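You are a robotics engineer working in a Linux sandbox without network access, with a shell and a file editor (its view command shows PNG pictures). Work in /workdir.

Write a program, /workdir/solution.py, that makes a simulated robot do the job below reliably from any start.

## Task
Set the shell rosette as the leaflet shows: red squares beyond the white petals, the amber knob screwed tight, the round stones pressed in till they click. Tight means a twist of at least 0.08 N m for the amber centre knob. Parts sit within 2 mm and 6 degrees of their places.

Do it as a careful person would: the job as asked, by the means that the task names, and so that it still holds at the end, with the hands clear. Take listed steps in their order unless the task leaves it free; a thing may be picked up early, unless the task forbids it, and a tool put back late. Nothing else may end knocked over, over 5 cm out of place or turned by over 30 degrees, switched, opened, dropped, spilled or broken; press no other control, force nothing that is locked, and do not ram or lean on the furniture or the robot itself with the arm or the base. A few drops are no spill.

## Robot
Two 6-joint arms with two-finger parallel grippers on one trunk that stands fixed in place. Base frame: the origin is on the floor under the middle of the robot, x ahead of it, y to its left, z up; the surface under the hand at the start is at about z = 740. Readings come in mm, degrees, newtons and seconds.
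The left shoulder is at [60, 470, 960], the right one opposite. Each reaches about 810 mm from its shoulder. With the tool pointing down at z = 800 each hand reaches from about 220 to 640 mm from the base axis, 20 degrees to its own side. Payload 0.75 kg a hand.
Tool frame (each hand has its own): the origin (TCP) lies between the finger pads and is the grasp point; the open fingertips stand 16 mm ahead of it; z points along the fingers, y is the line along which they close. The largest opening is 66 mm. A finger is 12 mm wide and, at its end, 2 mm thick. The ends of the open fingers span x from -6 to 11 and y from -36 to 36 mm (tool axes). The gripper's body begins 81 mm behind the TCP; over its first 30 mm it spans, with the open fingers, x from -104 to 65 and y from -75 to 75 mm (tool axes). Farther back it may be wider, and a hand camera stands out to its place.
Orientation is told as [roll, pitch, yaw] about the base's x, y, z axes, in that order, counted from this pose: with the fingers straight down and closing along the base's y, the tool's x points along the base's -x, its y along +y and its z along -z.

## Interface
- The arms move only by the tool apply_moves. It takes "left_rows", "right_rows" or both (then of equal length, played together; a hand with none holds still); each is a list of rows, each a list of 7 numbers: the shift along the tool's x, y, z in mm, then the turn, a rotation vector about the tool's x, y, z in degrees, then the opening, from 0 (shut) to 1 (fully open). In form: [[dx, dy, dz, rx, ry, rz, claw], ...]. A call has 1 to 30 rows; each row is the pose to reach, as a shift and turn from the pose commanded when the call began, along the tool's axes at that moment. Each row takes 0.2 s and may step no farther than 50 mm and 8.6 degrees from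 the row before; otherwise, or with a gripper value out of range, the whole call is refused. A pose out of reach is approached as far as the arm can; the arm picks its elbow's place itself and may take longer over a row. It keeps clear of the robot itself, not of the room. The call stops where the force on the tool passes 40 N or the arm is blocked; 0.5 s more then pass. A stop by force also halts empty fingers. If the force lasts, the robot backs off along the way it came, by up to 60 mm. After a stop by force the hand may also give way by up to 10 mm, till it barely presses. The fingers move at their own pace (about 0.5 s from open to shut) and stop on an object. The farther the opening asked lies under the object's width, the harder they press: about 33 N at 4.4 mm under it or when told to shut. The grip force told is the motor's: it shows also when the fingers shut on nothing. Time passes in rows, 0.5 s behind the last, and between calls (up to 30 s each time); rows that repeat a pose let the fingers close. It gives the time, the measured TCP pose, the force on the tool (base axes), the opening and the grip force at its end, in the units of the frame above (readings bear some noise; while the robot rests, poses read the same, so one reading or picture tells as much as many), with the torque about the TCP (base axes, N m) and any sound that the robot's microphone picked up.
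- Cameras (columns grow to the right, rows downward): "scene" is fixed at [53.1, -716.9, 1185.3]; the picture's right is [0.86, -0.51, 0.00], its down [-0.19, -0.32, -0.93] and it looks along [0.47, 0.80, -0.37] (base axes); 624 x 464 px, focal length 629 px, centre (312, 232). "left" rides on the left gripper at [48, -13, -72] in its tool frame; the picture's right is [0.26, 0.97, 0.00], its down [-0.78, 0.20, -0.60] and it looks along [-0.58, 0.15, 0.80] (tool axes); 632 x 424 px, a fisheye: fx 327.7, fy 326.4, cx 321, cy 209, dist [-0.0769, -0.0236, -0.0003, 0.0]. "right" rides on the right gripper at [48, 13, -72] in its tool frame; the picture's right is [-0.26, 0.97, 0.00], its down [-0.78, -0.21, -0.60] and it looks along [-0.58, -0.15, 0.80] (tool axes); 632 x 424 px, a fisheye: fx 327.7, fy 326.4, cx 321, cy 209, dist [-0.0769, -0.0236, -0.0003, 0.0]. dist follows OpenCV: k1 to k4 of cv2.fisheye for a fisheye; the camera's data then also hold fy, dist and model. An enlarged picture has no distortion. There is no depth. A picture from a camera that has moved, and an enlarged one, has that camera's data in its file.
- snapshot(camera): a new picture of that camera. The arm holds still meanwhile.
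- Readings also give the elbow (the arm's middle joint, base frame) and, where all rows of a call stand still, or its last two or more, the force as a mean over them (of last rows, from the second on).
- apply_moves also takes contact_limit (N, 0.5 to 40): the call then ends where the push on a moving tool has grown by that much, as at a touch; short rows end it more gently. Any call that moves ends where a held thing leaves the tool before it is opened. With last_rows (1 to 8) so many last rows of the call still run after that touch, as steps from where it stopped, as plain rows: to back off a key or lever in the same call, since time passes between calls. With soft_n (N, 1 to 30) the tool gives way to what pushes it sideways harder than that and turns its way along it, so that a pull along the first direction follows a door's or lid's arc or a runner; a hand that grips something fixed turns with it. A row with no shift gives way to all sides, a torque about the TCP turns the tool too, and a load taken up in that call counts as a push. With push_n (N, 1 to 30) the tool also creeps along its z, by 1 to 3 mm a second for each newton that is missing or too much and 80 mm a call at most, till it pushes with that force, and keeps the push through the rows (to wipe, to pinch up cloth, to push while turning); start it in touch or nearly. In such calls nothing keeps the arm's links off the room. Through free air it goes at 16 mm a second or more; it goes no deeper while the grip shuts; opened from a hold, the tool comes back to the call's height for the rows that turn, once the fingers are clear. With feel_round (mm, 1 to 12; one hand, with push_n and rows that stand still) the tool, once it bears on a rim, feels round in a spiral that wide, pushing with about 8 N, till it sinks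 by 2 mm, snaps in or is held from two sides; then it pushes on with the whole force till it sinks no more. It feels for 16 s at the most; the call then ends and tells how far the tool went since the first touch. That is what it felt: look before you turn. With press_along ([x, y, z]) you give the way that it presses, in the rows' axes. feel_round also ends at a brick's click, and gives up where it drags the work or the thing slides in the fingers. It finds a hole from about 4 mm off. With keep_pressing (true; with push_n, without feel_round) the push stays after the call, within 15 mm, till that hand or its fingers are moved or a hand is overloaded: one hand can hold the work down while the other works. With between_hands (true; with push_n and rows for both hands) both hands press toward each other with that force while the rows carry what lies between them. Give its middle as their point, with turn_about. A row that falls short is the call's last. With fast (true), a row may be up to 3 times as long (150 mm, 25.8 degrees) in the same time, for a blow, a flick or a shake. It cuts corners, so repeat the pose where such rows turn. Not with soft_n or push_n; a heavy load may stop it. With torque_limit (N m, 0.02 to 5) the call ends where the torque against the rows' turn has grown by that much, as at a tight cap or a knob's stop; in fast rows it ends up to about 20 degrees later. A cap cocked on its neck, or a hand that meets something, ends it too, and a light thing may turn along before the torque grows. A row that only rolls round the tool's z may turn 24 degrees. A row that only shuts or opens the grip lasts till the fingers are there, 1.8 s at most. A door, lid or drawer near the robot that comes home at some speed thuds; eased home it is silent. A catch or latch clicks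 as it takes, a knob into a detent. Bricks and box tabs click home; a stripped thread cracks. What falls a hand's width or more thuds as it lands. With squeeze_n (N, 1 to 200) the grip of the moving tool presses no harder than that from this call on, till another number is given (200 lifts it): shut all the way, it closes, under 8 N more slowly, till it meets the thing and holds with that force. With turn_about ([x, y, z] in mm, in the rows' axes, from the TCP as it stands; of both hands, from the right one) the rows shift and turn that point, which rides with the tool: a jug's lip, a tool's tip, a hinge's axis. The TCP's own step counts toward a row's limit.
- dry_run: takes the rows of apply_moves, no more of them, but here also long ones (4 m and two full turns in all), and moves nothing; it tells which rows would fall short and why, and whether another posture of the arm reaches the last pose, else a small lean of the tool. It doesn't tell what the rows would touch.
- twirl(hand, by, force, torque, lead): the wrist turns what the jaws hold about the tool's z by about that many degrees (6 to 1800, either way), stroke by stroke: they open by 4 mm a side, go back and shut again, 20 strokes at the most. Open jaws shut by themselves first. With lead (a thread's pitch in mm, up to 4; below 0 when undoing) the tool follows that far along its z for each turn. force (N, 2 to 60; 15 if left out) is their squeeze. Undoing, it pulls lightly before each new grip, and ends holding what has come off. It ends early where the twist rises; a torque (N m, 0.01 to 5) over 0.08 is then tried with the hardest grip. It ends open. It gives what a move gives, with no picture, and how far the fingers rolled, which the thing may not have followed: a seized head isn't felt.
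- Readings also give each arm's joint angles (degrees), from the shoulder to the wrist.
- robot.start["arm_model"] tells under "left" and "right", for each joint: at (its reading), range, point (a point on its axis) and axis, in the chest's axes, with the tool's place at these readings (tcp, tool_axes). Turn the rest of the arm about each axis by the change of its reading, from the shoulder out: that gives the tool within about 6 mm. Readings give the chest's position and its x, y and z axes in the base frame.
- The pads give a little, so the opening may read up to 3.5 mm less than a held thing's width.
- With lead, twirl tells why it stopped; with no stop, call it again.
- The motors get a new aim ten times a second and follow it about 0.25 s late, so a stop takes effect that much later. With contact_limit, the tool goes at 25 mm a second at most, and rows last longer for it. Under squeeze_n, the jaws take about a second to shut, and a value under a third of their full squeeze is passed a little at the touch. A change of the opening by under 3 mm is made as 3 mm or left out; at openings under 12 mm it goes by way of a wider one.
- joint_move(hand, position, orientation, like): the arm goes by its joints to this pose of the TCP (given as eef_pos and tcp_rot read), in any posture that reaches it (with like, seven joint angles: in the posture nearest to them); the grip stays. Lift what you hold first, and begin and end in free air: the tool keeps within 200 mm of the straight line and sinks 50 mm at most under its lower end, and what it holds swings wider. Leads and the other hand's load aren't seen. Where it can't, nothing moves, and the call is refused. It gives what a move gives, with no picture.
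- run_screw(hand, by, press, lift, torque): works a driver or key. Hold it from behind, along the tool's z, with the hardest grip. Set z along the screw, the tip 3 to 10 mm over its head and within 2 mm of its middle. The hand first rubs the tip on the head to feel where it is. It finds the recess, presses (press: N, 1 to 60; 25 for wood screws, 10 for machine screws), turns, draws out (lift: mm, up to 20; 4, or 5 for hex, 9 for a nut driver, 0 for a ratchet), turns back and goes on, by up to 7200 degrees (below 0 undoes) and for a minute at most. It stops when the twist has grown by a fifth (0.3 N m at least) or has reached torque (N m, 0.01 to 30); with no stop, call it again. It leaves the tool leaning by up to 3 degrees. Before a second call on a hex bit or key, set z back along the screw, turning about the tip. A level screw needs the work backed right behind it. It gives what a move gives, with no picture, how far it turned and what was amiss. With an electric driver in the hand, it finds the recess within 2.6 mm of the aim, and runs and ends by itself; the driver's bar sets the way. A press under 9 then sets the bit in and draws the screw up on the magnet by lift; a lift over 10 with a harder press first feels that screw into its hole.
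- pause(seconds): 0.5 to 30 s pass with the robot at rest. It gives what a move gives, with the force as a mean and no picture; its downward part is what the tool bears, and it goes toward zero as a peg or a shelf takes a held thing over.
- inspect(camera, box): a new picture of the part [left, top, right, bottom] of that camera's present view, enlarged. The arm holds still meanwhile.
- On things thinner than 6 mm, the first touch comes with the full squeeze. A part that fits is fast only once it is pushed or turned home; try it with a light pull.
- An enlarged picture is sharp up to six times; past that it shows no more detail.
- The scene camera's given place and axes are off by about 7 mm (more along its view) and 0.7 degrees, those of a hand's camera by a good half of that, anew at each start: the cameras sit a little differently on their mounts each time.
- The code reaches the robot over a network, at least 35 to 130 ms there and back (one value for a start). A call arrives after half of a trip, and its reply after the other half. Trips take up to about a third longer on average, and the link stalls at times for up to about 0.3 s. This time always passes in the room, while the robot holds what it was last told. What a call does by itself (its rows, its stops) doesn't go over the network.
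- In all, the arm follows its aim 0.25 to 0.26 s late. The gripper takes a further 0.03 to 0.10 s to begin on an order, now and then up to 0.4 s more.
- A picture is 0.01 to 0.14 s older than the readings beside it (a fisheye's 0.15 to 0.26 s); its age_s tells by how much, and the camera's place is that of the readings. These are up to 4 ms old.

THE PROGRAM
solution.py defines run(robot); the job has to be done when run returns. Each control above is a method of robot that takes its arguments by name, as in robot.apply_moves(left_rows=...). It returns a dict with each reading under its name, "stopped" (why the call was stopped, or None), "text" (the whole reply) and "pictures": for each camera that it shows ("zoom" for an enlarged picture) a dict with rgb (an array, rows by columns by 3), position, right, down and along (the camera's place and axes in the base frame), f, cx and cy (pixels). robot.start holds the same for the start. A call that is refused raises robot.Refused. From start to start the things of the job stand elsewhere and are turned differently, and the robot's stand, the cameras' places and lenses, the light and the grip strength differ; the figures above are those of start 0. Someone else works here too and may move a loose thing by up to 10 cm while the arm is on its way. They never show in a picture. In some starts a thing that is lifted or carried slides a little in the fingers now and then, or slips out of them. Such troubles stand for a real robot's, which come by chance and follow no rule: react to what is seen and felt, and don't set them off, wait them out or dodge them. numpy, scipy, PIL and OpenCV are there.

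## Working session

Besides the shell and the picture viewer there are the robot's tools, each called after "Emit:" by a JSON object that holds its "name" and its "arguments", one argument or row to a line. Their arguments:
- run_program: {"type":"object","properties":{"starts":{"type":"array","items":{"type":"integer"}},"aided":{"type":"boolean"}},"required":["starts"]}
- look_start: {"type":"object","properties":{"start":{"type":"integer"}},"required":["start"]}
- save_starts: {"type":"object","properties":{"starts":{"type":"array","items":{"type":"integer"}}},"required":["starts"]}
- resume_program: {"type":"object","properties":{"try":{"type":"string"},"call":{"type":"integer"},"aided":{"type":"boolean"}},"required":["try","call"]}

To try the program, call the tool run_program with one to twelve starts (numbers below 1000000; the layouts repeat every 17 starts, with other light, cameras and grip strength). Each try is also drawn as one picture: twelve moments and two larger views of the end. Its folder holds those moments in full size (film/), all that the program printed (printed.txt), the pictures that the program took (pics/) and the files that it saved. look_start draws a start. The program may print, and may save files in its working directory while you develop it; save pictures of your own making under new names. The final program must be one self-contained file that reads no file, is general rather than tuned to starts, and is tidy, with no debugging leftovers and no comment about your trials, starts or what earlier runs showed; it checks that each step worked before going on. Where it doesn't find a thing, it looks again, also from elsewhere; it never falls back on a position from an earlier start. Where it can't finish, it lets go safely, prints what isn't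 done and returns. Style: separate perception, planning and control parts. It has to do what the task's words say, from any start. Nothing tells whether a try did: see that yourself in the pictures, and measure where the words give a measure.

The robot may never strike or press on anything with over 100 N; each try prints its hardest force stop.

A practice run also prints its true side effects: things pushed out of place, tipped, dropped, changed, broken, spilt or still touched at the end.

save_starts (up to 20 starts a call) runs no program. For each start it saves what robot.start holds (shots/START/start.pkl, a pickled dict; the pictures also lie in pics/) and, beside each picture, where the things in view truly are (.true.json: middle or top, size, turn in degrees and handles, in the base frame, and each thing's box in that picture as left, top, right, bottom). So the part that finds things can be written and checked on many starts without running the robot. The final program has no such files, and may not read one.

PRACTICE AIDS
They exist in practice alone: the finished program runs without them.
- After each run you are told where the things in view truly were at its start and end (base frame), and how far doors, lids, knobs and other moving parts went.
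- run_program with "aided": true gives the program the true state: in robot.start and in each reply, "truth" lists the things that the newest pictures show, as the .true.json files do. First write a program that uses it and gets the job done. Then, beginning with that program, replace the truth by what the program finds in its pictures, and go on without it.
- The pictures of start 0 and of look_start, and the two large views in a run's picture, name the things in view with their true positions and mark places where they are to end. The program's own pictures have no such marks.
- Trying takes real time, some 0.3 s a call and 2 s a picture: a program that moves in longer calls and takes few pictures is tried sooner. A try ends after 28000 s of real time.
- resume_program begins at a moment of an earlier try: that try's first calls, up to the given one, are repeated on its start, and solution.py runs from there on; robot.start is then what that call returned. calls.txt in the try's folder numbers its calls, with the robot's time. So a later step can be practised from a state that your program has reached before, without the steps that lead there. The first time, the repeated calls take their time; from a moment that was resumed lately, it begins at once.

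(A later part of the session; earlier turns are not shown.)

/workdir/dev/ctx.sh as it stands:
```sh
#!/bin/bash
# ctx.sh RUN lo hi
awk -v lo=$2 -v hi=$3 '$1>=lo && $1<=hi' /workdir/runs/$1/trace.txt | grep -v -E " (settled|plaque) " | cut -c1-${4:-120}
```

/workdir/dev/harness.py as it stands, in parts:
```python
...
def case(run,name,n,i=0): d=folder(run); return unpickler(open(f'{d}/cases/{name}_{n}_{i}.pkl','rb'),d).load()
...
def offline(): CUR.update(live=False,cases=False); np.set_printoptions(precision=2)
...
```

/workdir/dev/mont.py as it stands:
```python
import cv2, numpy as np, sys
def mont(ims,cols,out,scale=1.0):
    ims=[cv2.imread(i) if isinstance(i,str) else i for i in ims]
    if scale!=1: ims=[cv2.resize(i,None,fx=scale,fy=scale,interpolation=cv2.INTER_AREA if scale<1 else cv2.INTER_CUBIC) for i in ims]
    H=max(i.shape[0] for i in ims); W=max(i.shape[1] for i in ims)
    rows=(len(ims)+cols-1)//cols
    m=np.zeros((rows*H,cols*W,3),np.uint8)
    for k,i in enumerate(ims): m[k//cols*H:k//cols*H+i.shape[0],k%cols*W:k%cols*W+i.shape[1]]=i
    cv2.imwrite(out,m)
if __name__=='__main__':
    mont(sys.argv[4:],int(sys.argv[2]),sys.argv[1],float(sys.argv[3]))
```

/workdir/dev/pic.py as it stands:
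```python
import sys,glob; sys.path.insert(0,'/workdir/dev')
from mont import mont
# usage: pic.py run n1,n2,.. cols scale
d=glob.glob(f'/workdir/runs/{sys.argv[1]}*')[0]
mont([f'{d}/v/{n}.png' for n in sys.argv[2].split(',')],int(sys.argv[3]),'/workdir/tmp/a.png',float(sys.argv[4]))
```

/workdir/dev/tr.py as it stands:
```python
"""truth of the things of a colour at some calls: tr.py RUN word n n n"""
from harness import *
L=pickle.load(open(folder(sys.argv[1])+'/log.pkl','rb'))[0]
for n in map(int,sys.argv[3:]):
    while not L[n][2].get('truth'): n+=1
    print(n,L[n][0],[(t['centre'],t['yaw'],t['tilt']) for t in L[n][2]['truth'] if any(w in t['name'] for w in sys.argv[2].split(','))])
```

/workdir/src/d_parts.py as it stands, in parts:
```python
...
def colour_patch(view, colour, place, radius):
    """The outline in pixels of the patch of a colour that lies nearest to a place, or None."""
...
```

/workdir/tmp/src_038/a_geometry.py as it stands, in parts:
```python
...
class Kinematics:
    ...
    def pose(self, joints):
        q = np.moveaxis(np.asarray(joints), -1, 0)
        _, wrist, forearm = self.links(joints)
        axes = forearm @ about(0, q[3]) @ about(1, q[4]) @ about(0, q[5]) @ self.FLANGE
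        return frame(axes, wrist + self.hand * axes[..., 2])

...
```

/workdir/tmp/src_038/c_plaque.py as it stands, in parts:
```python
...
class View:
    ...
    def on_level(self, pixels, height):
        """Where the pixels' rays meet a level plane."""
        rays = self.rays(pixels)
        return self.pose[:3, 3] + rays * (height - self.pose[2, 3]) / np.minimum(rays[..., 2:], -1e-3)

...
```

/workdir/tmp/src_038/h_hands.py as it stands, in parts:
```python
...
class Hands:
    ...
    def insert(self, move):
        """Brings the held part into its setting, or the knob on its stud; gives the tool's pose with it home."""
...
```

```bash
cd /workdir && cat src/g_scout.py && cat src/f_control.py
```

```text
from f_control import *
# ======================================================================================
# Looking about: moves made for the sake of a picture
# ======================================================================================


class Scout:
    """Carries the hand cameras about and keeps the picture of the bench up to date."""

    ASIDE, ALOFT = (290, 480, 930), (340, 250, 1020)

    def __init__(self, arms, bench):
        self.arms, self.bench = arms, bench
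        self.active = None

    def travel(self, arm, joints, margin):
        """Takes an arm to a posture, after the other one has made room; False if it was stopped."""
        if self.active not in (arm, None):
            self.park(self.active)
        self.active = arm
        for pace in (40, 20, 20):
            if (arm.adrift() or not arm.synced) and self.bench.room(arm.pose(), arm.points()) > 5:
                trace("sync", arm.synced, arm.aim - arm.read())
                arm.sync()
            if arm.follow(route(self.bench, arm, joints, arm.points(), margin), pace if arm.load is None else 20):
                if not arm.adrift():
                    return True
            elif arm.load is None:
                arm.glide(shifted(arm.pose(), 25 * EZ))
            else:
                break
        return False

    def park(self, arm, place=ASIDE):
        self.active = arm
        home = frame(tool_axes(-10 * arm.side), np.multiply(place, [1, arm.side, 1]))
        self.travel(arm, arm.joints_for(home), 50)
        self.active = None

    def nearest_arm(self, place):
        return min(self.arms, key=lambda arm: norm(place - arm.kinematics.shoulder) - 60 * (arm is self.active))

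    def face(self, arm, target, distances, margin, wish=lambda joints, lines: 6 * lines[:, 2], least_steep=0.5):
        """Goes to the best viewpoint on a target; wish(joints, lines) adds to their costs."""
        joints, lines, costs = viewpoints(self.bench, arm, target, distances, margin, least_steep)
        if not len(joints):
            return False
        if arm.load is None:
            arm.opening = FULL_GAP
        return self.travel(arm, joints[np.argmin(costs + wish(joints, lines))], min(margin, 60))

    def trace_rims(self, view, guess, extra=()):
        """The plaque's pose in a camera's frame, near a guess, or None. Extra parts may hide some rims."""
        bodies = [put(part.seat, part.shape.corners) for part in self.bench.parts if part.seat is not None]
        covers = [put(guess, np.c_[body[:, :2], np.maximum(body[:, 2], 0)]) for body in bodies]
        covers += [put(inv(view.pose), body) for body in extra]
        level = self.bench.charted and angle_between((view.pose @ guess)[:3, 2], EZ) < 0.1
        local, most_lean = trace_plaque(view, guess, covers, level), 4 if self.bench.charted else 12
        return local if local is not None and angle_between((view.pose @ local)[:3, 2], EZ) < most_lean else None

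    def sight_plaque(self, arm, sure, extra=()):
        """A picture of the plaque from where the arm is, and its pose in that camera (or None)."""
        guess = self.bench.plaque
        if sure:
            view = arm.look(put(guess, RIM), 20)
            local = self.trace_rims(view, inv(view.pose) @ guess, extra)
            if local is not None:
                return view, local
        view = arm.look()
        scales = (1,) if sure or self.bench.charted else (0.9, 0.95, 1, 1.05, 1.1)
        for reach in (40, 140):
            local = search_plaque(view, inv(view.pose) @ guess, reach, range(-30, 30, 3), scales)
            if local is not None:
                rough = view.pose @ local
                close = arm.look(put(rough, RIM), 25)
                local = search_plaque(close, inv(close.pose) @ rough, 15, (-2, 0, 2), (0.97, 1, 1.03))
                local = None if local is None else self.trace_rims(close, local, extra)
                if local is not None:
                    return close, local
        return view, None

    def calibrate_arms(self):
        """Looks at the plaque from many sides with each arm, and fits the arms' errors to that."""
        sightings, views, bench = [], [], self.bench
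        for arm in self.arms:
            arm.sync()
            self.park(arm)
        for arm in self.arms:
            visited, own = [], []

            def wish(joints, lines):
                novelty = np.min([norm((joints - q) * [3, 2, 2, 1.5, 1.5, 0.6]) for q in visited or [999]], 0)
                return -novelty / 15 if own else 8 * lines[:, 2] - np.minimum(novelty, 80) / 15

            while len(own) < 10 and len(visited) < 20:
                if not sightings:
                    bench.plaque = bench.FIRST_LOOKS[len(visited) % len(bench.FIRST_LOOKS)]
                distances, margin = ([170, 220], 50) if own else ([280], 90)
                self.face(arm, bench.plaque[:3, 3], distances, margin, wish, 0.65)
                visited.append(arm.joints())
                view, local = self.sight_plaque(arm, len(own) >= 2)
                if local is not None:
                    own.append(view)
                    sightings.append((arm, view.read, local))
                    calibrate(self.arms, sightings)
                    view.refresh()
                    bench.plaque = flat_pose(view.pose @ local, RIM_Z)
            if len(own) < 5:
                raise GiveUp(f"the {arm.name} hand's camera doesn't find the plaque")
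            for view in own:
                view.refresh()
            arm.mat = mat_colour(own, bench.plaque)
            edges = []
            self.face(arm, bench.plaque[:3, 3] + [-90, 140 * arm.side, -25], [170], 40, lambda _, lines: lines[:, 2])
            for gap in (12, 40, FULL_GAP):
                arm.grip(gap)
                edges.append(finger_edges(arm.look(put(arm.pose(), [[0, y * (gap / 2 + 8), 5] for y in (-1, 1)]))))
            arm.finger_edges = [np.vstack(values) for values in zip(*edges)]
            calibrate(self.arms, sightings)
            trace("calibrated", arm.name, len(own), len(visited), arm.errors)
            for x, y in (-170, 50), (-130, 240), (40, 280):
                if self.face(arm, np.r_[bench.plaque[:2, 3] + [x, y * arm.side], MAT_Z], [270], 70):
                    views.append(arm.look())
            views += own
        for view in views:
            view.refresh()
        bench.plaque = flat_pose(own[-1].pose @ sightings[-1][2], RIM_Z)
        return views

    def survey(self):
        """Calibrates the arms, and finds the plaque, the mat, the leaflet and the parts."""
        views, bench = self.calibrate_arms(), self.bench
        places, tints = chart(views)
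        bench.mat, bench.mat_half = find_mat(places, tints, bench.plaque)
        bench.leaflet, bench.leaflet_half = find_leaflet(places, tints, bench.mat, bench.mat_half)
        bench.home, bench.charted = bench.plaque[:3, 3].copy(), True
        self.take_stock([view for view in views if view.focal < 300], False)

    def take_stock(self, views, on_plaque=True):
        """Adds the parts that these pictures show and that aren't known yet."""
        bench, groups = self.bench, []
        spots = [spot for view in views for spot in spot_parts(view, bench.plaque)]
        for colour, place, worth in sorted(spots, key=lambda spot: -spot[2]):
            known = [part for part in bench.parts + bench.phantoms if part.colour == colour]
            if (bench.off_leaflet(place) < 0 or bench.off_mat(place) > 160
                    or not on_plaque and bench.off_plaque(place) < 0
                    or any(norm(part.place - place) < 20 for part in known)):
                continue
            group = next((g for g in groups if g[0].colour == colour and norm(g[0].place - place) < 22), None)
            if group is None:
                groups.append([Part(colour, place), worth])
            else:
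                group[1] += worth
        for part, _ in sorted(groups, key=lambda group: -group[1]):
            if len(bench.loose(part.colour)) < len(bench.free_seats(part.colour)):
                bench.parts.append(part)
                trace("stock", part.colour, part.place)

    def look_around(self, spot):
        arm = self.nearest_arm(spot)
        if self.face(arm, spot, [230, 270], 60):
            self.take_stock([arm.look()])

    def search(self, colour):
        """Looks all over the bench for a missing part."""
        bench = self.bench
        x, y = grid([-170, -20, 130], [-340, -170, 0, 170, 340])
        for spot in sorted(put(bench.mat, np.c_[x, y, 0 * x]), key=bench.off_plaque):
            self.look_around(spot)
            if bench.loose(colour):
                return
        bench.phantoms = []
        raise Setback(f"the next {colour} {SHAPES[colour].name} is nowhere to be seen")

    def check_plaque(self, view, extra=()):
        """The plaque's pose as one picture has it; the bench is brought up to date."""
        guess = inv(view.pose) @ self.bench.plaque
        local = self.trace_rims(view, guess, extra)
        if local is None:
            guess = search_plaque(view, guess, 16, range(-12, 13, 3), (1,))
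            local = None if guess is None else self.trace_rims(view, guess, extra)
        if local is None:
            raise Setback("the plaque isn't where it was seen")
        trace("plaque", offset(self.bench.plaque, view.pose @ local))
        self.bench.move_plaque(flat_pose(view.pose @ local, RIM_Z))
        return view.pose @ local

    def find_plaque(self, arm):
        """Looks for the plaque from above, wherever it may have got to; gives the picture and its pose there."""
        bench, used = self.bench, []

        def wish(joints, lines):
            return 5 * lines[:, 2] - np.minimum(np.min([norm(joints - q) for q in used or [999]], 0), 60) / 15

        for distance in (190, 240, 280, 280):
            self.face(arm, bench.plaque[:3, 3], [distance], distance / 4, wish)
            used.append(arm.joints())
            view, local = self.sight_plaque(arm, len(used) == 1)
            if local is not None:
                seen = max(view.pose @ local @ frame(about(2, np.array([0, 60, -60, 120, -120, 180]))),
                           key=lambda pose: sum(shows_colour(view, part.colour, pose @ part.seat)
                                                for part in bench.parts if part.seat is not None))
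                pose = flat_pose(seen, RIM_Z)
                trace("found plaque", offset(bench.plaque, pose))
                if norm((pose - bench.plaque)[:3, 3]) > 15:
                    bench.home += (pose - bench.plaque)[:3, 3]
                bench.move_plaque(pose)
                return view, seen
        raise Setback("the plaque is nowhere to be seen")

    def close_in(self, arm, part, used):
        """Goes to a slanting viewpoint near a part, and adds its sight line to the used ones; False if it can't."""
        bench = self.bench

        def wish(joints, lines):
            slant = np.abs(angle_between(lines, -EZ) - 38) / 6
            novelty = np.min([angle_between(lines, line) for line in used] or [90], 0)
            before = np.array([part.place - share * lines for share in (25, 45, 70)])
            clear = np.minimum(bench.off_ground(before), bench.off_parts(before, part)).min(0)
            variety = part.tries * np.sin(part.tries * joints[:, 5])
            return slant - np.minimum(novelty, 60) / 12 + 3 * (clear < 8) + variety

        there = self.face(arm, part.place, [135, 170], 14, wish)
        used.append(unit(part.place - (arm.pose() @ arm.eye)[:3, 3]))
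        return there

    def sees_set(self, arm, part):
        """Whether a stone is seen to sit in its setting, from where the arm is."""
        view = arm.look(put(part.pose, CUBE * [42, 42, 8]), 4)
        return part.sits_in(view, self.check_plaque(view))

    def measure(self, part):
        """Finds out from close by how a loose part lies; False if it has to stay a guess, or unknown."""
        bench, arm = self.bench, self.nearest_arm(part.place)
        part.pose, views, used = None, [], []
        set_mates = [mate for mate in bench.parts if mate.seat is not None and mate.colour == part.colour]
        while len(used) < 4 and self.close_in(arm, part, used):
            views.insert(0, arm.look(part.place + CUBE * (part.shape.radius + 4), 4))
            patch = colour_patch(views[0], part.colour, part.place, 35)
            if patch is None:
                trace("measure: no patch")
                if len(views) == 1 and len(used) > 1:
                    break
                views = []
                continue
            pose, share, lead = locate_part(views[:3], part.colour, part.place, bench.levels(part.place),
                                            bench.floor(part.place))
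            trace("measure", part.colour, len(views), share, lead, *(() if pose is None else (pose[:3, 3], pose[2, :3], part.shape.lean(pose))))
            if share < 0.45:
                if part.pose is None:
                    part.place = views[0].on_level(patch.mean(0), part.place[2])
                views = views[:int(share > 0.3)]
                continue
            part.lies_at(pose)
            if any(norm(mate.place - part.place) < 10 for mate in set_mates):
                break
            if len(views) > 2 or lead > 0.12 and (len(views) > 1 or part.shape.lean(pose) < 4):
                return True
        else:
            return False
        bench.lose(part)
        raise Setback(f"{part} isn't where it was seen")
from e_planning import *
# ======================================================================================
# Control: one arm with its hand and camera
# ======================================================================================


class Setback(Exception):
    """A step didn't work out; the bench has to be looked at again."""


class GiveUp(Exception):
    """The job can't be carried on."""


class Link:
    """The robot, its newest readings, and how many stones it has heard click in and not pop out."""

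    def __init__(self, robot):
        self.robot, self.state, self.clicks = robot, robot.start, 0

    def call(self, name, **arguments):
        try:
            reply = getattr(self.robot, name)(**arguments)
        except self.robot.Refused as refusal:
            raise Setback(f"the robot refused a call: {refusal}") from None
        if "left_eef_pos" in reply:
            self.state = reply
        heard = str(reply.get("heard"))
        self.clicks += ("snap" in heard or "click" in heard) - ("pop" in heard)
        if reply.get("heard") or reply.get("stopped"): trace("!!", reply.get("heard"), (reply.get("stopped") or "")[:90])
        return reply


class Arm:
    """Moves to true poses: it undoes the joints' reading errors and leads them by their friction."""

    ALL, SHOULDER, WRIST = np.ones(6, bool), np.arange(6) == 1, np.arange(6) > 2
    STIFFNESS = np.array([2.2, 4.6, 4.0, 0.6, 0.65, 0.2])  # N m per degree
    SHORT = np.array([0, 0.12, 0, 0.04, 0.04, 0.04])  # fine moves aim this much short, as turning back is coarse

    def __init__(self, link, name):
        start = link.robot.start
        self.link, self.name, self.side = link, name, 1 if name == "left" else -1
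        self.kinematics = Kinematics(start["arm_model"][name], np.array(start["chest position"]))
        self.lens = start["pictures"][name]
        self.mount = inv(self.reading()) @ camera_pose(self.lens)
        self.errors, self.mat, self.finger_edges = np.zeros(15), None, np.zeros((2, 0, 3))
        self.opening, self.load, self.last_read = FULL_GAP, None, (None, None)
        self.sense, self.trim = np.ones(6), np.zeros((2, 6))
        self.lose_aim()

    def value(self, key):
        return self.link.state[f"{self.name}_{key}"]

    def gap(self):
        return self.value("finger_gap")

    def reading(self):
        roll, pitch, yaw = self.value("tcp_rot")
        return frame(about(2, yaw) @ about(1, pitch) @ about(0, roll) @ DOWN, self.value("eef_pos"))

    def read(self):
        """The joints' readings, made finer with the help of the tool's."""
        if self.last_read[0] is not self.link.state:
            joints = self.kinematics.joints(self.reading())
            told = np.delete(self.value("joint angles"), 2) * np.where([1, 0, 0, 1, 0, 1], -self.side, 1)
            slopes = self.kinematics.slopes(joints)
            self.last_read = self.link.state, joints + np.linalg.solve(slopes.T @ slopes + np.eye(6), told - joints)
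        return self.last_read[1]

    @property
    def eye(self):
        return nudged(self.mount, self.errors[6:12])

    def joints(self):
        return self.read() + self.errors[:6]

    def pose_at(self, joints):
        return shifted(self.kinematics.pose(joints), self.errors[12:])

    def joints_for(self, pose, least_bend=14):
        """The joints for a true pose. The elbow stays bent, as friction reads as a large force in a straight arm."""
        return self.kinematics.joints(shifted(pose, -self.errors[12:]), least_bend)

    def pose(self):
        return self.pose_at(self.joints())

    def points(self):
        """Points all over the hand and on what it holds, in the tool's frame."""
        if self.load is None:
            return hand_points(max(self.gap(), self.opening))
        return np.vstack([hand_points(self.gap()), put(inv(self.load.grasp), self.load.part.shape.corners[::5])])

    def lead(self, joints, sense):
        """How far the aim has to stand off for the joints to arrive here, moving in that sense."""
        reach = norm((self.kinematics.links(joints)[1] - self.kinematics.shoulder)[:2])
        rising = np.array([0.14, np.interp(reach, [300, 600], [0, -0.42]), 0.07, 0.13, 0.1, 0.12])
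        falling = np.array([-0.12, np.interp(reach, [150, 600], [-0.9, -3.1]), -0.65, -0.17, -0.22, -0.08])
        rising, falling = rising + self.trim[1], falling + self.trim[0]
        return (rising + falling + sense * (rising - falling)) / 2

    def lose_aim(self):
        self.aim, self.synced = self.read() + self.lead(self.read(), 0), False

    def adrift(self):
        """Whether the joints rest farther from their aim than friction explains."""
        joints = self.read()
        play = (self.lead(joints, 1) - self.lead(joints, -1)) / 2
        return (np.abs(self.aim - joints - self.lead(joints, 0)) > play + 1.3).any()

    def sync(self):
        """Tells the motors an absolute aim, so that it is known again. Only in free air."""
        self.lose_aim()
        pose = self.kinematics.pose(self.aim)
        m = pose[:3, :3] @ DOWN
        angles = np.degrees([np.arctan2(m[2, 1], m[2, 2]), -np.arcsin(m[2, 0]), np.arctan2(m[1, 0], m[0, 0])])
        self.link.call("joint_move", hand=self.name, position=pose[:3, 3].tolist(),
                       orientation=angles.tolist(), like=self.value("joint angles"))
        self.synced = True

    def send(self, aims, **options):
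        """Plays a list of joint aims, one row each; False when the robot stopped short."""
        poses = self.kinematics.pose(np.array(aims))
        while len(poses):
            steps = inv(self.kinematics.pose(self.aim)) @ poses[:30]
            rows = np.array([np.r_[step[:3, 3], rotvec(step), self.opening / FULL_GAP] for step in steps])
            rows = rows[:np.argmax(np.r_[norm(rows[:, 3:6]) > 120, True])]
            reply = self.link.call("apply_moves", **{self.name + "_rows": rows.tolist()}, **options)
            if reply["stopped"]:
                self.lose_aim()
                return False
            self.aim, poses = self.kinematics.joints(poses[len(rows) - 1]), poses[len(rows):]
        return True

    def sweep(self, aims, pace, **options):
        """Takes the aim through some joint places, in rows of at most pace mm, and rests it at the last."""
        rows = [self.aim]
        for aim in aims:
            probe = self.kinematics.pose(np.linspace(rows[-1], aim, 9))
            moves = np.array([offset(a, b) for a, b in zip(probe, probe[1:])])
            count = np.ceil(8 * max(norm(moves[:, :3]).max() / pace, norm(moves[:, 3:]).max() / 8, 0.01))
            rows += list(np.linspace(rows[-1], aim, int(count) + 1)[1:])
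        return self.send(rows[1:] + rows[-1:], **options)

    def follow(self, path, pace=40.0, moving=ALL, bias=0, **options):
        """Takes some or all of the joints through a list of true places; long moves refine their lead."""
        aims, here, run = [], self.joints(), np.zeros(6)
        idle = self.read() + self.lead(self.read(), 0)
        for goal in path:
            change = (goal - here) * moving
            self.sense = np.where(np.abs(change) > 0.02, np.sign(change), self.sense)
            run = np.where(run * self.sense > 0, run, 0) + change
            aims.append(np.where(moving, goal - self.errors[:6] + self.lead(goal, self.sense) + bias, idle))
            here = goal
        done = self.sweep(aims, pace, **options)
        if done and self.synced and not self.adrift():
            short = np.clip(here - self.joints(), -0.4, 0.4) * (np.abs(run) > 1.2)
            self.trim[(self.sense > 0) * 1, range(6)] += 0.3 * short
            self.trim = np.clip(self.trim, -0.8, 0.8)
        return done

    def glide(self, goal, pace=8.0):
        """Goes to a pose along a straight line."""
        start = self.pose()
        change = offset(start, goal)
        count = int(np.ceil(max(norm(change[:3]) / 12, norm(change[3:]) / 6, 0.01)))
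        return self.follow([self.joints_for(nudged(start, change * k / count)) for k in range(1, count + 1)], pace)

    def miss(self, goal):
        """Where the fingertips are, counted from where a pose would have them."""
        return put(self.pose(), TIP) - put(goal, TIP)

    def posture_near(self, goal):
        """Joints that bring the fingertips to a goal close by, with the coarse waist and elbow at rest."""
        joints, fine, tip = self.joints(), self.SHOULDER | self.WRIST, frame(place=TIP)
        weights = np.repeat([1, 0.3], 3)
        for _ in range(2):
            slopes = weights[:, None] * self.kinematics.slopes(joints, TIP)[:, fine]
            joints[fine] += np.linalg.lstsq(slopes, weights * offset(self.pose_at(joints) @ tip, goal @ tip))[0]
        return joints

    def settle(self, goal, tolerance, leeway, rise=0.0, tries=6):
        """Lines the fingertips up so that the shoulder alone would take them to a goal, rise mm below."""
        bias, sense = np.zeros(6), np.zeros(6)
        for attempt in range(tries + 1):
            miss, arc = self.miss(goal), self.kinematics.slopes(self.joints(), TIP)[:3, 1]
            astray = abs(miss[2] - rise) > leeway * (1 + attempt / 6)
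            if not astray and norm(miss - arc * miss[2] / arc[2]) < tolerance * (1 + attempt / 10):
                trace("settled", attempt, miss - arc * miss[2] / arc[2], miss[2] - rise)
                return True
            joints = self.posture_near(goal) + self.SHOULDER * rise / arc[2]
            moving = self.WRIST | self.SHOULDER * astray
            before, sense = sense, np.where(moving, np.sign(joints - self.joints()), sense)
            bias = np.where(sense == before, bias, -self.SHORT * sense)
            if attempt == tries or not self.follow([joints], 8, moving, bias):
                trace("unsettled", miss - arc * miss[2] / arc[2], miss[2] - rise)
                return False
            bias += 0.7 * moving * np.clip(joints - self.joints(), -0.3, 0.3)

    def lower(self, depth):
        """Lowers the fingertips with the shoulder alone, till they touch or are that much deeper."""
        joints = self.joints()
        turn = depth / self.kinematics.slopes(joints, TIP)[2, 1]
        return self.follow([joints - self.SHOULDER * turn], 4, self.SHOULDER)

    def push(self, force):
        """Bears on what the fingertips touch with about this force, in newtons along the base's axes."""
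        torques = np.degrees(self.kinematics.slopes(self.read(), TIP)[:3].T @ force) / 1000
        sense = np.clip(3 * torques / self.STIFFNESS, -1, 1)
        aim = self.read() + self.lead(self.read(), sense) + torques / self.STIFFNESS
        return self.sweep([np.r_[aim[:5], self.aim[5]]], 5)

    def bear_down(self, goal, force):
        """Pushes down, and a little sideways toward a goal."""
        return self.push(np.r_[np.clip(-1.3 * self.miss(goal)[:2], -1 - force / 4, 1 + force / 4), -force])

    def roll(self, angle, **options):
        """Turns the wrist alone to an angle."""
        return self.sweep([np.r_[self.aim[:5], angle - self.errors[5]]], 40, **options)

    def grip(self, opening):
        self.opening = min(opening, FULL_GAP)
        return self.send([self.aim] * 4)

    def lens_pixels(self, points):
        """Places of base frame points in the hand camera's fisheye picture."""
        local = put(inv(self.pose() @ self.eye), points)
        radius = norm(local[..., :2]) + 1e-9
        angle = np.minimum(np.arctan2(radius, local[..., 2]), 1.3)
        bent = angle * np.polyval(np.r_[self.lens["dist"][::-1], 1], angle ** 2)
        scale = np.array([self.lens["f"], self.lens["fy"]])
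        return [self.lens["cx"], self.lens["cy"]] + scale * local[..., :2] * (bent / radius)[..., None]

    def look(self, points=None, margin=10):
        """An enlarged picture that holds the given points, or the camera's widest plain view."""
        height, width = self.lens["rgb"].shape[:2]
        low, high = np.array([width - height, 0]) / 2, np.array([width + height, 2 * height]) / 2
        if points is not None:
            pixels = self.lens_pixels(points)
            side = np.clip(np.ptp(pixels, axis=0).max() + 2 * margin, 100, height)
            low = np.clip((pixels.min(0) + pixels.max(0) - side) / 2, [70, 0], [width - 70 - side, height - side])
            high = low + side
        box = [int(round(v)) for v in (*low, *high)]
        return View(self.link.call("inspect", camera=self.name, box=box)["pictures"]["zoom"], self)
```

```bash
cd /workdir && bash dev/ctx.sh 039_start67 540 665 200 | head -80; cat dev/t11.py; python3 dev/t11.py 039_start67:569,654
```

```text
 540 in hand [-0.4 -0.1 -0.9 -0.0 0.5 -0.0] 0.89
 540 as held [-29.9 45.6 71.3 -0.2 62.7 -0.9] [0.0] -0.20 0.03
 544 lowered [0.3 -0.3 4.1] 11.00 
 545 pushed [-0.4 0.5 2.1] 6.90 
 546 held press 8 [-0.5 0.5 1.1] 15.00
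 547 held press 13 [-0.4 0.6 1.1] 21.10
 549 !! snap 
 550 ==== teal [413.2 4.5 757.7] 0 4
 552 measure: no patch
 555 measure: no patch
 555 SETBACK the teal round stone isn't where it was seen
 559 stock teal [393.8 -84.6 757.7]
 559 ==== teal [393.8 -84.6 757.7] 0 4
 564 measure teal 1 0.86 0.22 [373.0 -115.0 750.0] [0.0 -0.0 1.0] 0.01
 564 plan left True tilt 30.00 30.00
 569 pick refit [-0.1 -0.0 0.0 -0.0 0.0 0.1] 0.11
 569 SETBACK the teal round stone doesn't lie as it was seen
 571 ==== teal [375.6 -115.3 757.7] 0 4
 576 measure teal 1 0.87 0.41 [374.1 -115.1 749.5] [0.0 -0.0 1.0] 0.00
 576 plan left True tilt 30.00 30.00
 581 pick refit [0.2 0.4 -0.0 -0.0 -0.0 -0.1] 0.10
 581 SETBACK the teal round stone doesn't lie as it was seen
 583 ==== teal [369.3 70.5 755.6] 1 4
 585 measure teal 1 0.90 0.38 [367.8 70.1 748.3] [0.0 -0.0 1.0] 0.00
 585 plan left True tilt 0.00 0.00
 587 pick refit [0.2 0.0 0.3 0.0 -0.0 -0.5] 0.94
 593 shut 19.50 20.90 [-0.0 0.6 -1.2]
 596 in hand [0.0 -0.0 -0.5 -0.0 0.2 -0.0] 0.76
 596 as held [-44.1 49.4 64.0 -0.2 66.7 -0.5] [0.0] -0.19 -1.23
 599 lowered [-0.1 0.4 1.1] 5.40 
 600 held press 8 [0.0 0.5 1.0] 14.10
 601 held press 13 [0.2 0.4 1.0] 22.00
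 604 ==== press left 0.00
 606 seat teal [0.2 -0.0 1.2 0.5 -0.2 0.0] 0.76 TRUE z 777 tilt 0
 610 touch [0.4 0.4 0.9] 5.20 
 611 !! snap 
 611 press 10 [0.4 0.6 -0.3] 15.60 
 613 ==== teal [418.0 254.8 756.7] 1 3
 615 measure teal 1 0.95 0.34 [417.1 255.4 749.8] [0.0 0.0 1.0] 0.00
 615 plan left True tilt 10.00 10.00
 617 pick refit [0.2 -0.8 0.2 0.0 -0.0 -0.0] 0.94
 620 shut 19.20 20.90 [-0.2 0.7 -0.7]
 623 in hand [0.2 0.1 -0.1 0.0 0.7 0.0] 0.83
 623 as held [-30.1 54.1 54.8 0.4 60.7 -1.3] [0.1] 0.12 0.63
 627 lowered [0.0 0.0 1.2] 4.80 
 628 held press 8 [-0.1 0.2 1.1] 10.70
 629 held press 13 [-0.1 0.3 0.9] 14.90
 632 ==== press left 7.50
 634 seat teal [0.3 0.0 1.0 -0.0 0.2 -0.0] 0.82 
 639 touch [1.1 0.0 2.9] 5.20 
 640 press 10 [0.2 0.9 2.2] 15.20 
 641 press 16 [0.1 0.9 2.2] 19.90 
 642 !! snap 
 642 press 21 [0.2 0.7 1.5] 23.90 
 644 ==== teal [374.1 -115.1 756.3] 1 2
 649 measure teal 1 0.92 0.33 [374.1 -114.7 749.8] [0.0 0.0 1.0] 0.01
 649 plan left True tilt 30.00 30.00
 654 pick refit [0.3 -0.1 -0.0 -0.0 0.0 -0.1] 0.10
 654 SETBACK the teal round stone doesn't lie as it was seen
 656 ==== teal [373.0 -115.0 756.8] 1 2
 661 measure teal 1 0.94 0.30 [374.0 -115.3 749.7] [0.0 0.0 1.0] 0.00
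 661 plan left True tilt 30.00 30.00
from harness import *
globals().update({k:v for k,v in M.items() if not k.startswith('__')})
offline(); ims=[]
for spec in sys.argv[1:]:
    run,ns=spec.split(':')
    for n in map(int,ns.split(',')):
        a,k=case(run,'refit_part',n); v=a[0]; sh=SHAPES[a[1]]; pose,share=refit_part(*a,**k); im=bgr(v); print(n,share,offset(a[2],pose))
        Z=600/(2*(sh.radius+14)*v.focal/norm(v.pose[:3,3]-pose[:3,3])); c=v.project(put(pose,sh.middle))
        im=cv2.warpAffine(im,np.array([[Z,0,300-c[0]*Z],[0,Z,340-c[1]*Z]]),(600,600),flags=cv2.INTER_CUBIC); T=lambda p:(p-c)*Z+[300,340]
        im=np.clip(im*1.4,0,255).astype(np.uint8)
        for p in T(silhouette(v,put(pose,sh.corners),60)[1]): cv2.circle(im,tuple(p.round().astype(int)),1,(0,0,255),-1)
        if os.path.exists(f'{folder(run)}/cases/trace_plaque_{n}_0.pkl'):
            b,k=case(run,'trace_plaque',n); local=trace_plaque(*b,**k)
            if local is not None:
                for p in T(v.pixels(put(local,RIM))): cv2.circle(im,tuple(p.round().astype(int)),1,(0,255,0),-1)
        ims.append(im)
while len(ims)%2: ims.append(0*ims[0])
cv2.imwrite('tmp/a.png',np.vstack([np.hstack(ims[i:i+2]) for i in range(0,len(ims),2)]))
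569 0.1120040095680753 [-0.11 -0.01  0.01 -0.    0.    0.11]
654 0.09637106815231414 [ 0.29 -0.08 -0.01 -0.    0.   -0.06]
```

View /workdir/tmp/a.png

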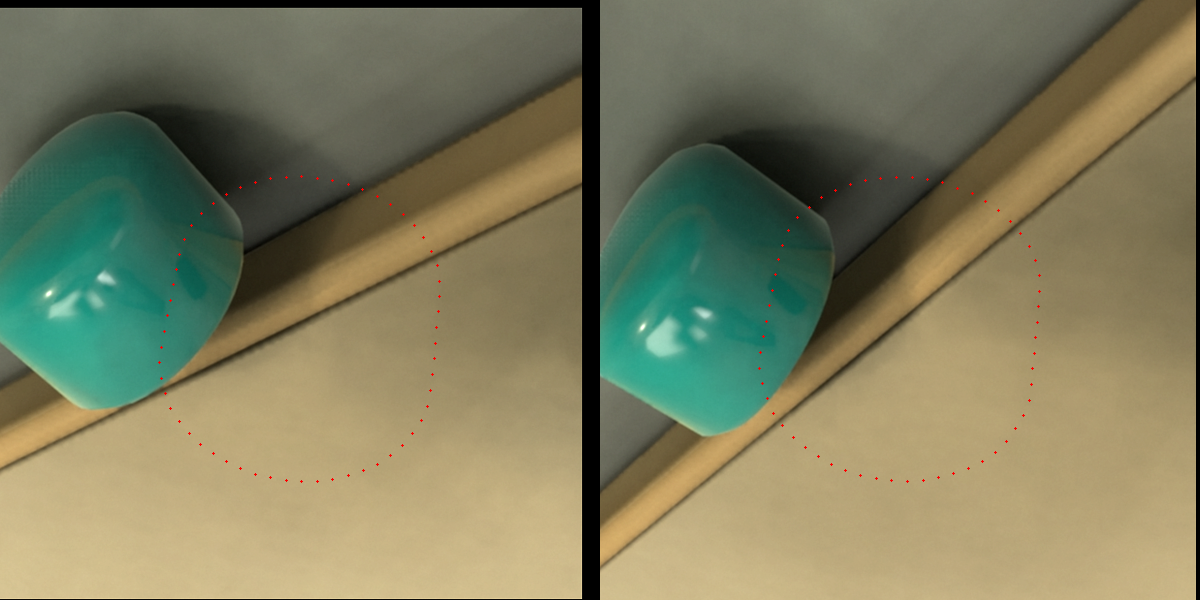

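```bash
cd /workdir && python3 dev/tr.py 039_start67 teal 545 559 564 569 576 581 649 654; python3 dev/pic.py 039_start67 559,564,569,576,581,649 3 0.6; ls runs/039_start67 | head -20
```

```text
545 apply_moves [([489.0, 180.0, 778.0], -88.0, 1), ([398.0, 231.0, 757.0], -12.0, 0), ([336.0, 50.0, 757.0], -33.0, 0)]
559 inspect [([489.0, 180.0, 777.0], -88.0, 0), ([398.0, 231.0, 757.0], -12.0, 0), ([336.0, 50.0, 757.0], -33.0, 0)]
564 inspect [([489.0, 180.0, 777.0], -88.0, 0), ([398.0, 231.0, 757.0], -12.0, 0), ([336.0, 50.0, 757.0], -33.0, 0)]
569 inspect [([489.0, 180.0, 777.0], -88.0, 0), ([398.0, 231.0, 757.0], -12.0, 0), ([336.0, 50.0, 757.0], -33.0, 0)]
576 inspect [([489.0, 180.0, 777.0], -88.0, 0), ([398.0, 231.0, 757.0], -12.0, 0), ([336.0, 50.0, 757.0], -33.0, 0)]
581 inspect [([489.0, 180.0, 777.0], -88.0, 0), ([398.0, 231.0, 757.0], -12.0, 0), ([336.0, 50.0, 757.0], -33.0, 0)]
649 inspect [([489.0, 180.0, 777.0], -88.0, 0), ([552.0, 138.0, 777.0], 20.0, 0), ([416.0, 70.0, 777.0], -22.0, 0)]
654 inspect [([489.0, 180.0, 777.0], -88.0, 0), ([552.0, 138.0, 777.0], 20.0, 0), ([416.0, 70.0, 777.0], -22.0, 0)]
calls.txt
cases
ck
film
film.png
log.pkl
pics
printed.txt
solution.py
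trace.txt
v
```

View /workdir/tmp/a.png

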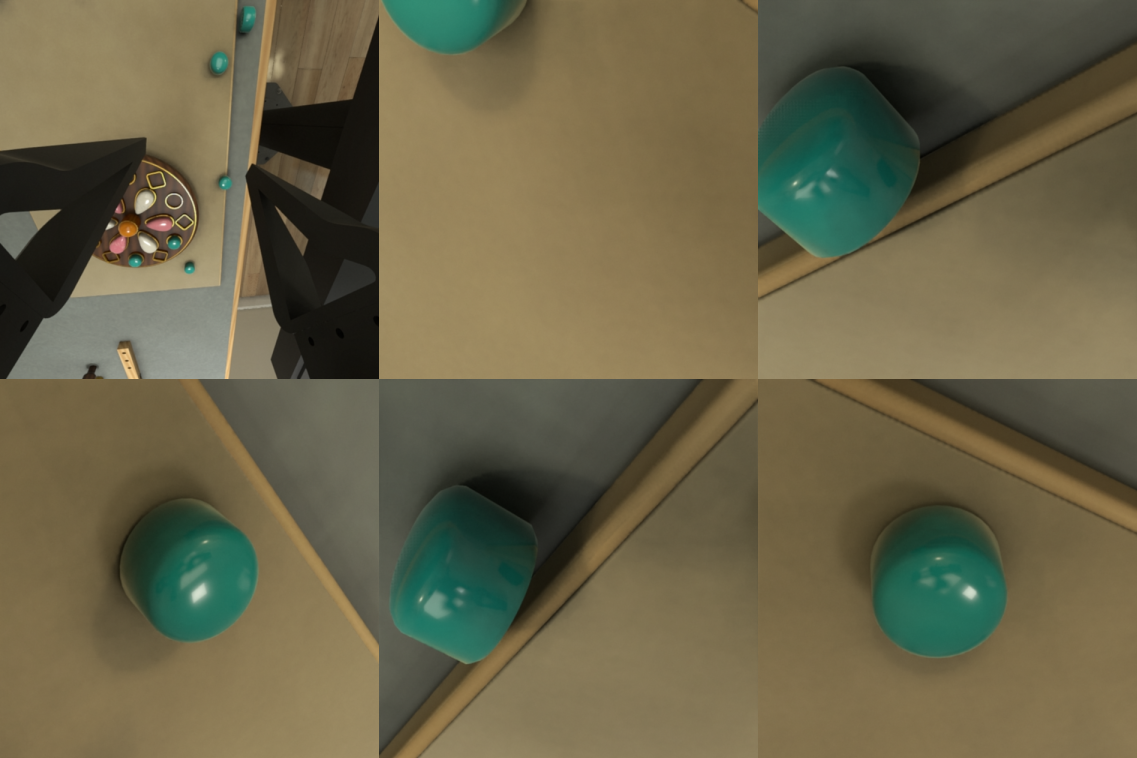

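```bash
cd /workdir && cat dev/harness.py | head -120; sed -n '555,585p' runs/039_start67/calls.txt | cut -c1-260; bash dev/ctx.sh 039_start67 1 120 220 | grep -E "calibrated|stock"
```

```text
"""dev harness: tracing, checkpoints, perception cases and resuming"""
import sys,builtins,os,copy,glob; sys.path[:0]=['/workdir/src','/workdir/dev']
from rec import *
import c_plaque,d_parts,e_planning,f_control,g_scout,h_hands,i_job
MODS=[c_plaque,d_parts,e_planning,f_control,g_scout,h_hands,i_job]; M=vars(i_job)
np.set_printoptions(precision=1,suppress=True,linewidth=170)
CUR={'setbacks':0,'most':99,'limit':1e9,'t0':time.time(),'live':True}
class Enough(BaseException): pass
def folder(run): return glob.glob(f'/workdir/runs/{run}*')[0]
def fmt(x):
    if isinstance(x,(float,np.floating)): return f'{x:.2f}'
    if isinstance(x,(list,np.ndarray)):
        try: return '['+' '.join(f'{v:.1f}' for v in np.ravel(x))+']'
        except Exception: return str(x)
    return str(x)
def truth_near(p):
    r=CUR['robot']; T=[t for t in (r.log.get(r.n,(0,0,{}))[2].get('truth') or []) if 'plaque' not in t['name']]
    d=lambda t:np.linalg.norm(np.array(t['centre'])[:2]-p[:2]); t=min(T,key=d,default=None)
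    return '' if t is None or d(t)>15 else f"TRUE z {t['centre'][2]:.0f} tilt {t['tilt']}"
def trace(*a):
    if a[0] in('seat','touch','press','lowered','pushed'): a=a[:-1]+(truth_near(a[-1][:3,3]) if CUR.get('robot') else '',)
    r=CUR.get('robot'); line=f"{r.n if r else 0:4d} "+' '.join(fmt(x) for x in a)
    if CUR['live']:
        with open('trace.txt','a') as f: f.write(line+'\n')
    elif not CUR.get('quiet'): print(line)
    CUR['setbacks']+=a[0]=='SETBACK'
builtins.trace=trace
def wrap(robot,base=0):
    r=Rec(robot,base); CUR['robot']=r; return r
_init=c_plaque.View.__init__
def init(s,picture,arm): s.n=CUR['robot'].n; _init(s,picture,arm)
c_plaque.View.__init__=init
class _P(pickle.Pickler):
    def persistent_id(s,o):
        n=type(o).__name__
        if n=='View': return ('view',pickle.dumps({k:v for k,v in vars(o).items() if k not in('rgb','fingers','arm')}))
        return ('shape',o.name) if n=='Shape' else ('link',) if n=='Link' else None
def unpickler(f,where,link=None):
    class U(pickle.Unpickler):
        def persistent_load(s,i):
            if i[0]=='view':
                v=M['View'].__new__(M['View']); vars(v).update(pickle.loads(i[1])); v.rgb=cv2.imread(f'{where}/v/{v.n}.png')[...,::-1].astype(np.float32)
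                v.fingers=v.mask(M['put'](M['inv'](v.pose)@v.tool,(p+M['EY']*v.gap/2)*[1,side,1]) for side in(-1,1) for p in M['FINGER_PIECES']); return v
            return link if i[0]=='link' else next(v for v in M['SHAPES'].values() if v.name==i[1])
        def find_class(s,m,name): return M[name] if name in M and m[1]=='_' else super().find_class(m,name)
    return U(f)
def spy(name):
    f=M[name]
    def g(*a,**k):
        if CUR.get('cases',True) and CUR.get('robot') is not None:
            d=CUR.get('dir','.')+'/cases'; os.makedirs(d,exist_ok=True); n=CUR['robot'].n
            _P(open(f'{d}/{name}_{n}_{len(glob.glob(f"{d}/{name}_{n}_*"))}.pkl','wb')).dump((a,k))
        return f(*a,**k)
    for m in MODS:
        if name in vars(m): setattr(m,name,g)
for name in ('refit_part','locate_part','trace_plaque','sits_well','knob_height','spot_parts'): spy(name)
def case(run,name,n,i=0): d=folder(run); return unpickler(open(f'{d}/cases/{name}_{n}_{i}.pkl','rb'),d).load()
def cases(run,name):
    return sorted(tuple(int(x) for x in f[:-4].split('_')[-2:]) for f in glob.glob(f'{folder(run)}/cases/{name}_[0-9]*'))
def checkpoint(scout,**more):
    if not CUR['live']: return
    r=CUR['robot']; link=scout.arms[0].link
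    for a in scout.arms: a.last_read=(None,None)
    os.makedirs('ck',exist_ok=True)
    if not os.path.exists('ck/start.pkl'): pickle.dump(r.start,open('ck/start.pkl','wb'))
    lens=[a.lens for a in scout.arms]
    for a in scout.arms: a.lens=None
    _P(open(f'ck/{r.n}.pkl','wb')).dump(dict(n=r.n,scout=scout,state={k:v for k,v in link.state.items() if k!='pictures'},more=more))
    for a,l in zip(scout.arms,lens): a.lens=l
    done=sum(1+p.fast for p in scout.bench.parts if p.seat is not None)
    CUR['idle']=0 if done!=CUR.get('done') else CUR['idle']+1; CUR['done']=done
    if CUR['idle']>16 or CUR['setbacks']>CUR['most'] or time.time()-CUR['t0']>CUR['limit']: raise Enough()
builtins.checkpoint=checkpoint
def revive(r,run,n):
    job=M['Job'].__new__(M['Job']); link=M['Link'](r); d=folder(run)
    c=unpickler(open(f'{d}/ck/{n}.pkl','rb'),d,link).load(); start=pickle.load(open(f'{d}/ck/start.pkl','rb'))
    for a in c['scout'].arms: a.lens=start['pictures'][a.name]
    link.state=r.start if 'left_eef_pos' in r.start else c['state']; r.start=start
    for p in c['scout'].bench.parts+c['scout'].bench.phantoms: vars(p).setdefault('stranded',False); vars(p).setdefault('shunts',0); vars(p).setdefault('first_place',p.place)
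    c['scout'].bench.lost=list(c['scout'].bench.lost) if isinstance(c['scout'].bench.lost,list) else []
    S=c['scout']; job.scout,job.arms,job.bench,job.hands,job.done=S,S.arms,S.bench,M['Hands'](S),False
    return job
def restore(robot,run,n):
    r=wrap(robot,n); return r,revive(r,run,n)
def offline(): CUR.update(live=False,cases=False); np.set_printoptions(precision=2)
def replay(run,n,record=False):
    CUR.update(live=False,cases=record,dir=folder(run)); r=CUR['robot']=Replay(folder(run),n); return revive(r,run,n)
def bgr(v): return np.ascontiguousarray(v.rgb[...,::-1].astype(np.uint8))
def draw(im,v,P,col=(0,255,0)):
    h=cv2.convexHull(v.project(P).astype(np.float32))[:,0]; cv2.polylines(im,[(h*16).astype(np.int32)],True,col,1,cv2.LINE_AA,4); return im
def go(robot,most=99,limit=1e9,resume=None):
    CUR.update(most=most,limit=limit,t0=time.time(),setbacks=0)
    if resume: r,job=restore(robot,*resume)
    else: r=wrap(robot); job=M['Job'](r)
    try:
        for stage in (job.work,job.withdraw):
            try: stage()
            except (M['Setback'],M['GiveUp']) as e: print('Stopping',e)
        print(job.report())
    except Enough: print('enough')
    finally: r.save(); print('real',round(time.time()-CUR['t0']))
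555 1104.1 s inspect
556 1109.3 s apply_moves
557 1109.5 s inspect
558 1112.2 s apply_moves
559 1112.3 s inspect
560 1119.0 s apply_moves
561 1121.5 s apply_moves
562 1128.1 s apply_moves
563 1130.7 s apply_moves
564 1130.8 s inspect
565 1137.6 s apply_moves
566 1140.5 s apply_moves
567 1147.1 s apply_moves
568 1149.9 s apply_moves
569 1150.0 s inspect
570 1155.7 s apply_moves
571 1155.8 s inspect
572 1162.6 s apply_moves
573 1165.4 s apply_moves
574 1172.1 s apply_moves
575 1173.3 s apply_moves
576 1173.4 s inspect
577 1180.3 s apply_moves
578 1181.9 s apply_moves
579 1188.5 s apply_moves
580 1191.3 s apply_moves
581 1191.4 s inspect
582 1195.4 s apply_moves
583 1195.5 s inspect
584 1200.0 s apply_moves
585 1200.2 s inspect
  39 calibrated left 10 10 [-0.0 -0.3 -0.3 -4.2 0.2 0.5 -0.3 2.0 0.6 -0.2 -0.4 0.1 0.0 0.0 -1.0]
  89 calibrated right 10 10 [-1.7 0.4 -0.6 -0.5 -2.4 0.1 -0.2 -4.4 -4.2 -0.0 -0.5 -0.2 -0.1 -0.6 1.0]
  95 stock teal [417.0 83.6 757.7]
  95 stock teal [415.6 46.9 757.7]
  95 stock blue [523.9 -193.6 757.7]
  95 stock blue [494.8 -234.9 757.7]
  95 stock teal [375.6 -115.3 757.7]
  95 stock pink [468.0 201.3 757.7]
  95 stock teal [419.7 137.9 757.7]
  95 stock white [451.9 303.1 757.7]
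  95 stock pink [539.0 204.2 757.7]
  95 stock red [431.2 -287.0 757.7]
  95 stock white [537.0 280.6 757.7]
  95 stock red [606.8 -298.5 757.7]
  95 stock red [576.8 -361.3 757.7]
  95 stock teal [413.2 4.5 757.7]
  95 stock teal [396.6 185.5 757.7]
  95 stock blue [610.3 -186.0 757.7]
  95 stock amber [373.1 -246.7 764.1]
  95 stock pink [477.4 158.4 757.7]
  95 stock white [608.1 231.3 757.7]
```

```bash
cd /workdir && cat > /tmp/q.py <<'E'
import sys; sys.path.insert(0,'/workdir/dev')
from harness import *
globals().update({k:v for k,v in M.items() if not k.startswith('__')})
offline()
np.set_printoptions(precision=1,suppress=True,linewidth=200)
run='039_start67'
for n in (569,581,654):
    a,k=case(run,'refit_part',n); v=a[0]
    print(n,'cam',v.pose[:3,3],'along',v.pose[:3,2]*100,'tool',v.tool[:3,3],'z',v.tool[:3,2]*100,'read',v.read,'guess',a[2][:3,3],v.focal)
    patch=colour_patch(v,'teal',a[2][:3,3],45)
    for z in (747,757): print('   ',v.on_level(patch.mean(0),z))
E
python3 /tmp/q.py; grep -n "teal" runs/039_start67/printed.txt | head
```

```text
569 cam [308.  -63.7 835.1] along [ 72.9 -55.  -40.6] tool [ 369.9 -111.6  796.6] z [ 34.1 -36.  -86.8] read [-70.2  57.   54.   17.6  41.8 -26.1] guess [ 373. -115.  750.] 1472.0
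    [ 367.3 -129.   747. ]
    [ 360.5 -121.6  757. ]
581 cam [331.2 -45.  834.7] along [ 49.1 -76.9 -41. ] tool [ 372.5 -111.4  796. ] z [ 18.9 -45.7 -86.9] read [-66.3  56.4  55.1  -1.   39.5   8.7] guess [ 374.1 -115.1  749.5] 1416.1
    [ 366.6 -132.6  747. ]
    [ 362.6 -122.6  757. ]
654 cam [323.6 -50.4 834.1] along [ 58.1 -70.4 -40.9] tool [ 372.7 -111.3  795.4] z [ 24.5 -43.  -86.9] read [-67.5  56.3  55.5   5.6  39.   -3.3] guess [ 374.1 -114.7  749.8] 1408.8
    [ 366.6 -132.   747. ]
    [ 361.6 -122.6  757. ]
3:Setback: the teal round stone isn't where it was seen.
4:Setback: the teal round stone doesn't lie as it was seen.
5:Setback: the teal round stone doesn't lie as it was seen.
6:Setback: the teal round stone doesn't lie as it was seen.
7:Setback: the teal round stone doesn't lie as it was seen.
8:Setback: the teal round stone doesn't lie as it was seen.
9:Setback: the teal round stone doesn't lie as it was seen.
10:Setback: the teal round stone doesn't lie as it was seen.
11:Setback: the teal round stone doesn't lie as it was seen.
12:Setback: the teal round stone doesn't lie as it was seen.
```

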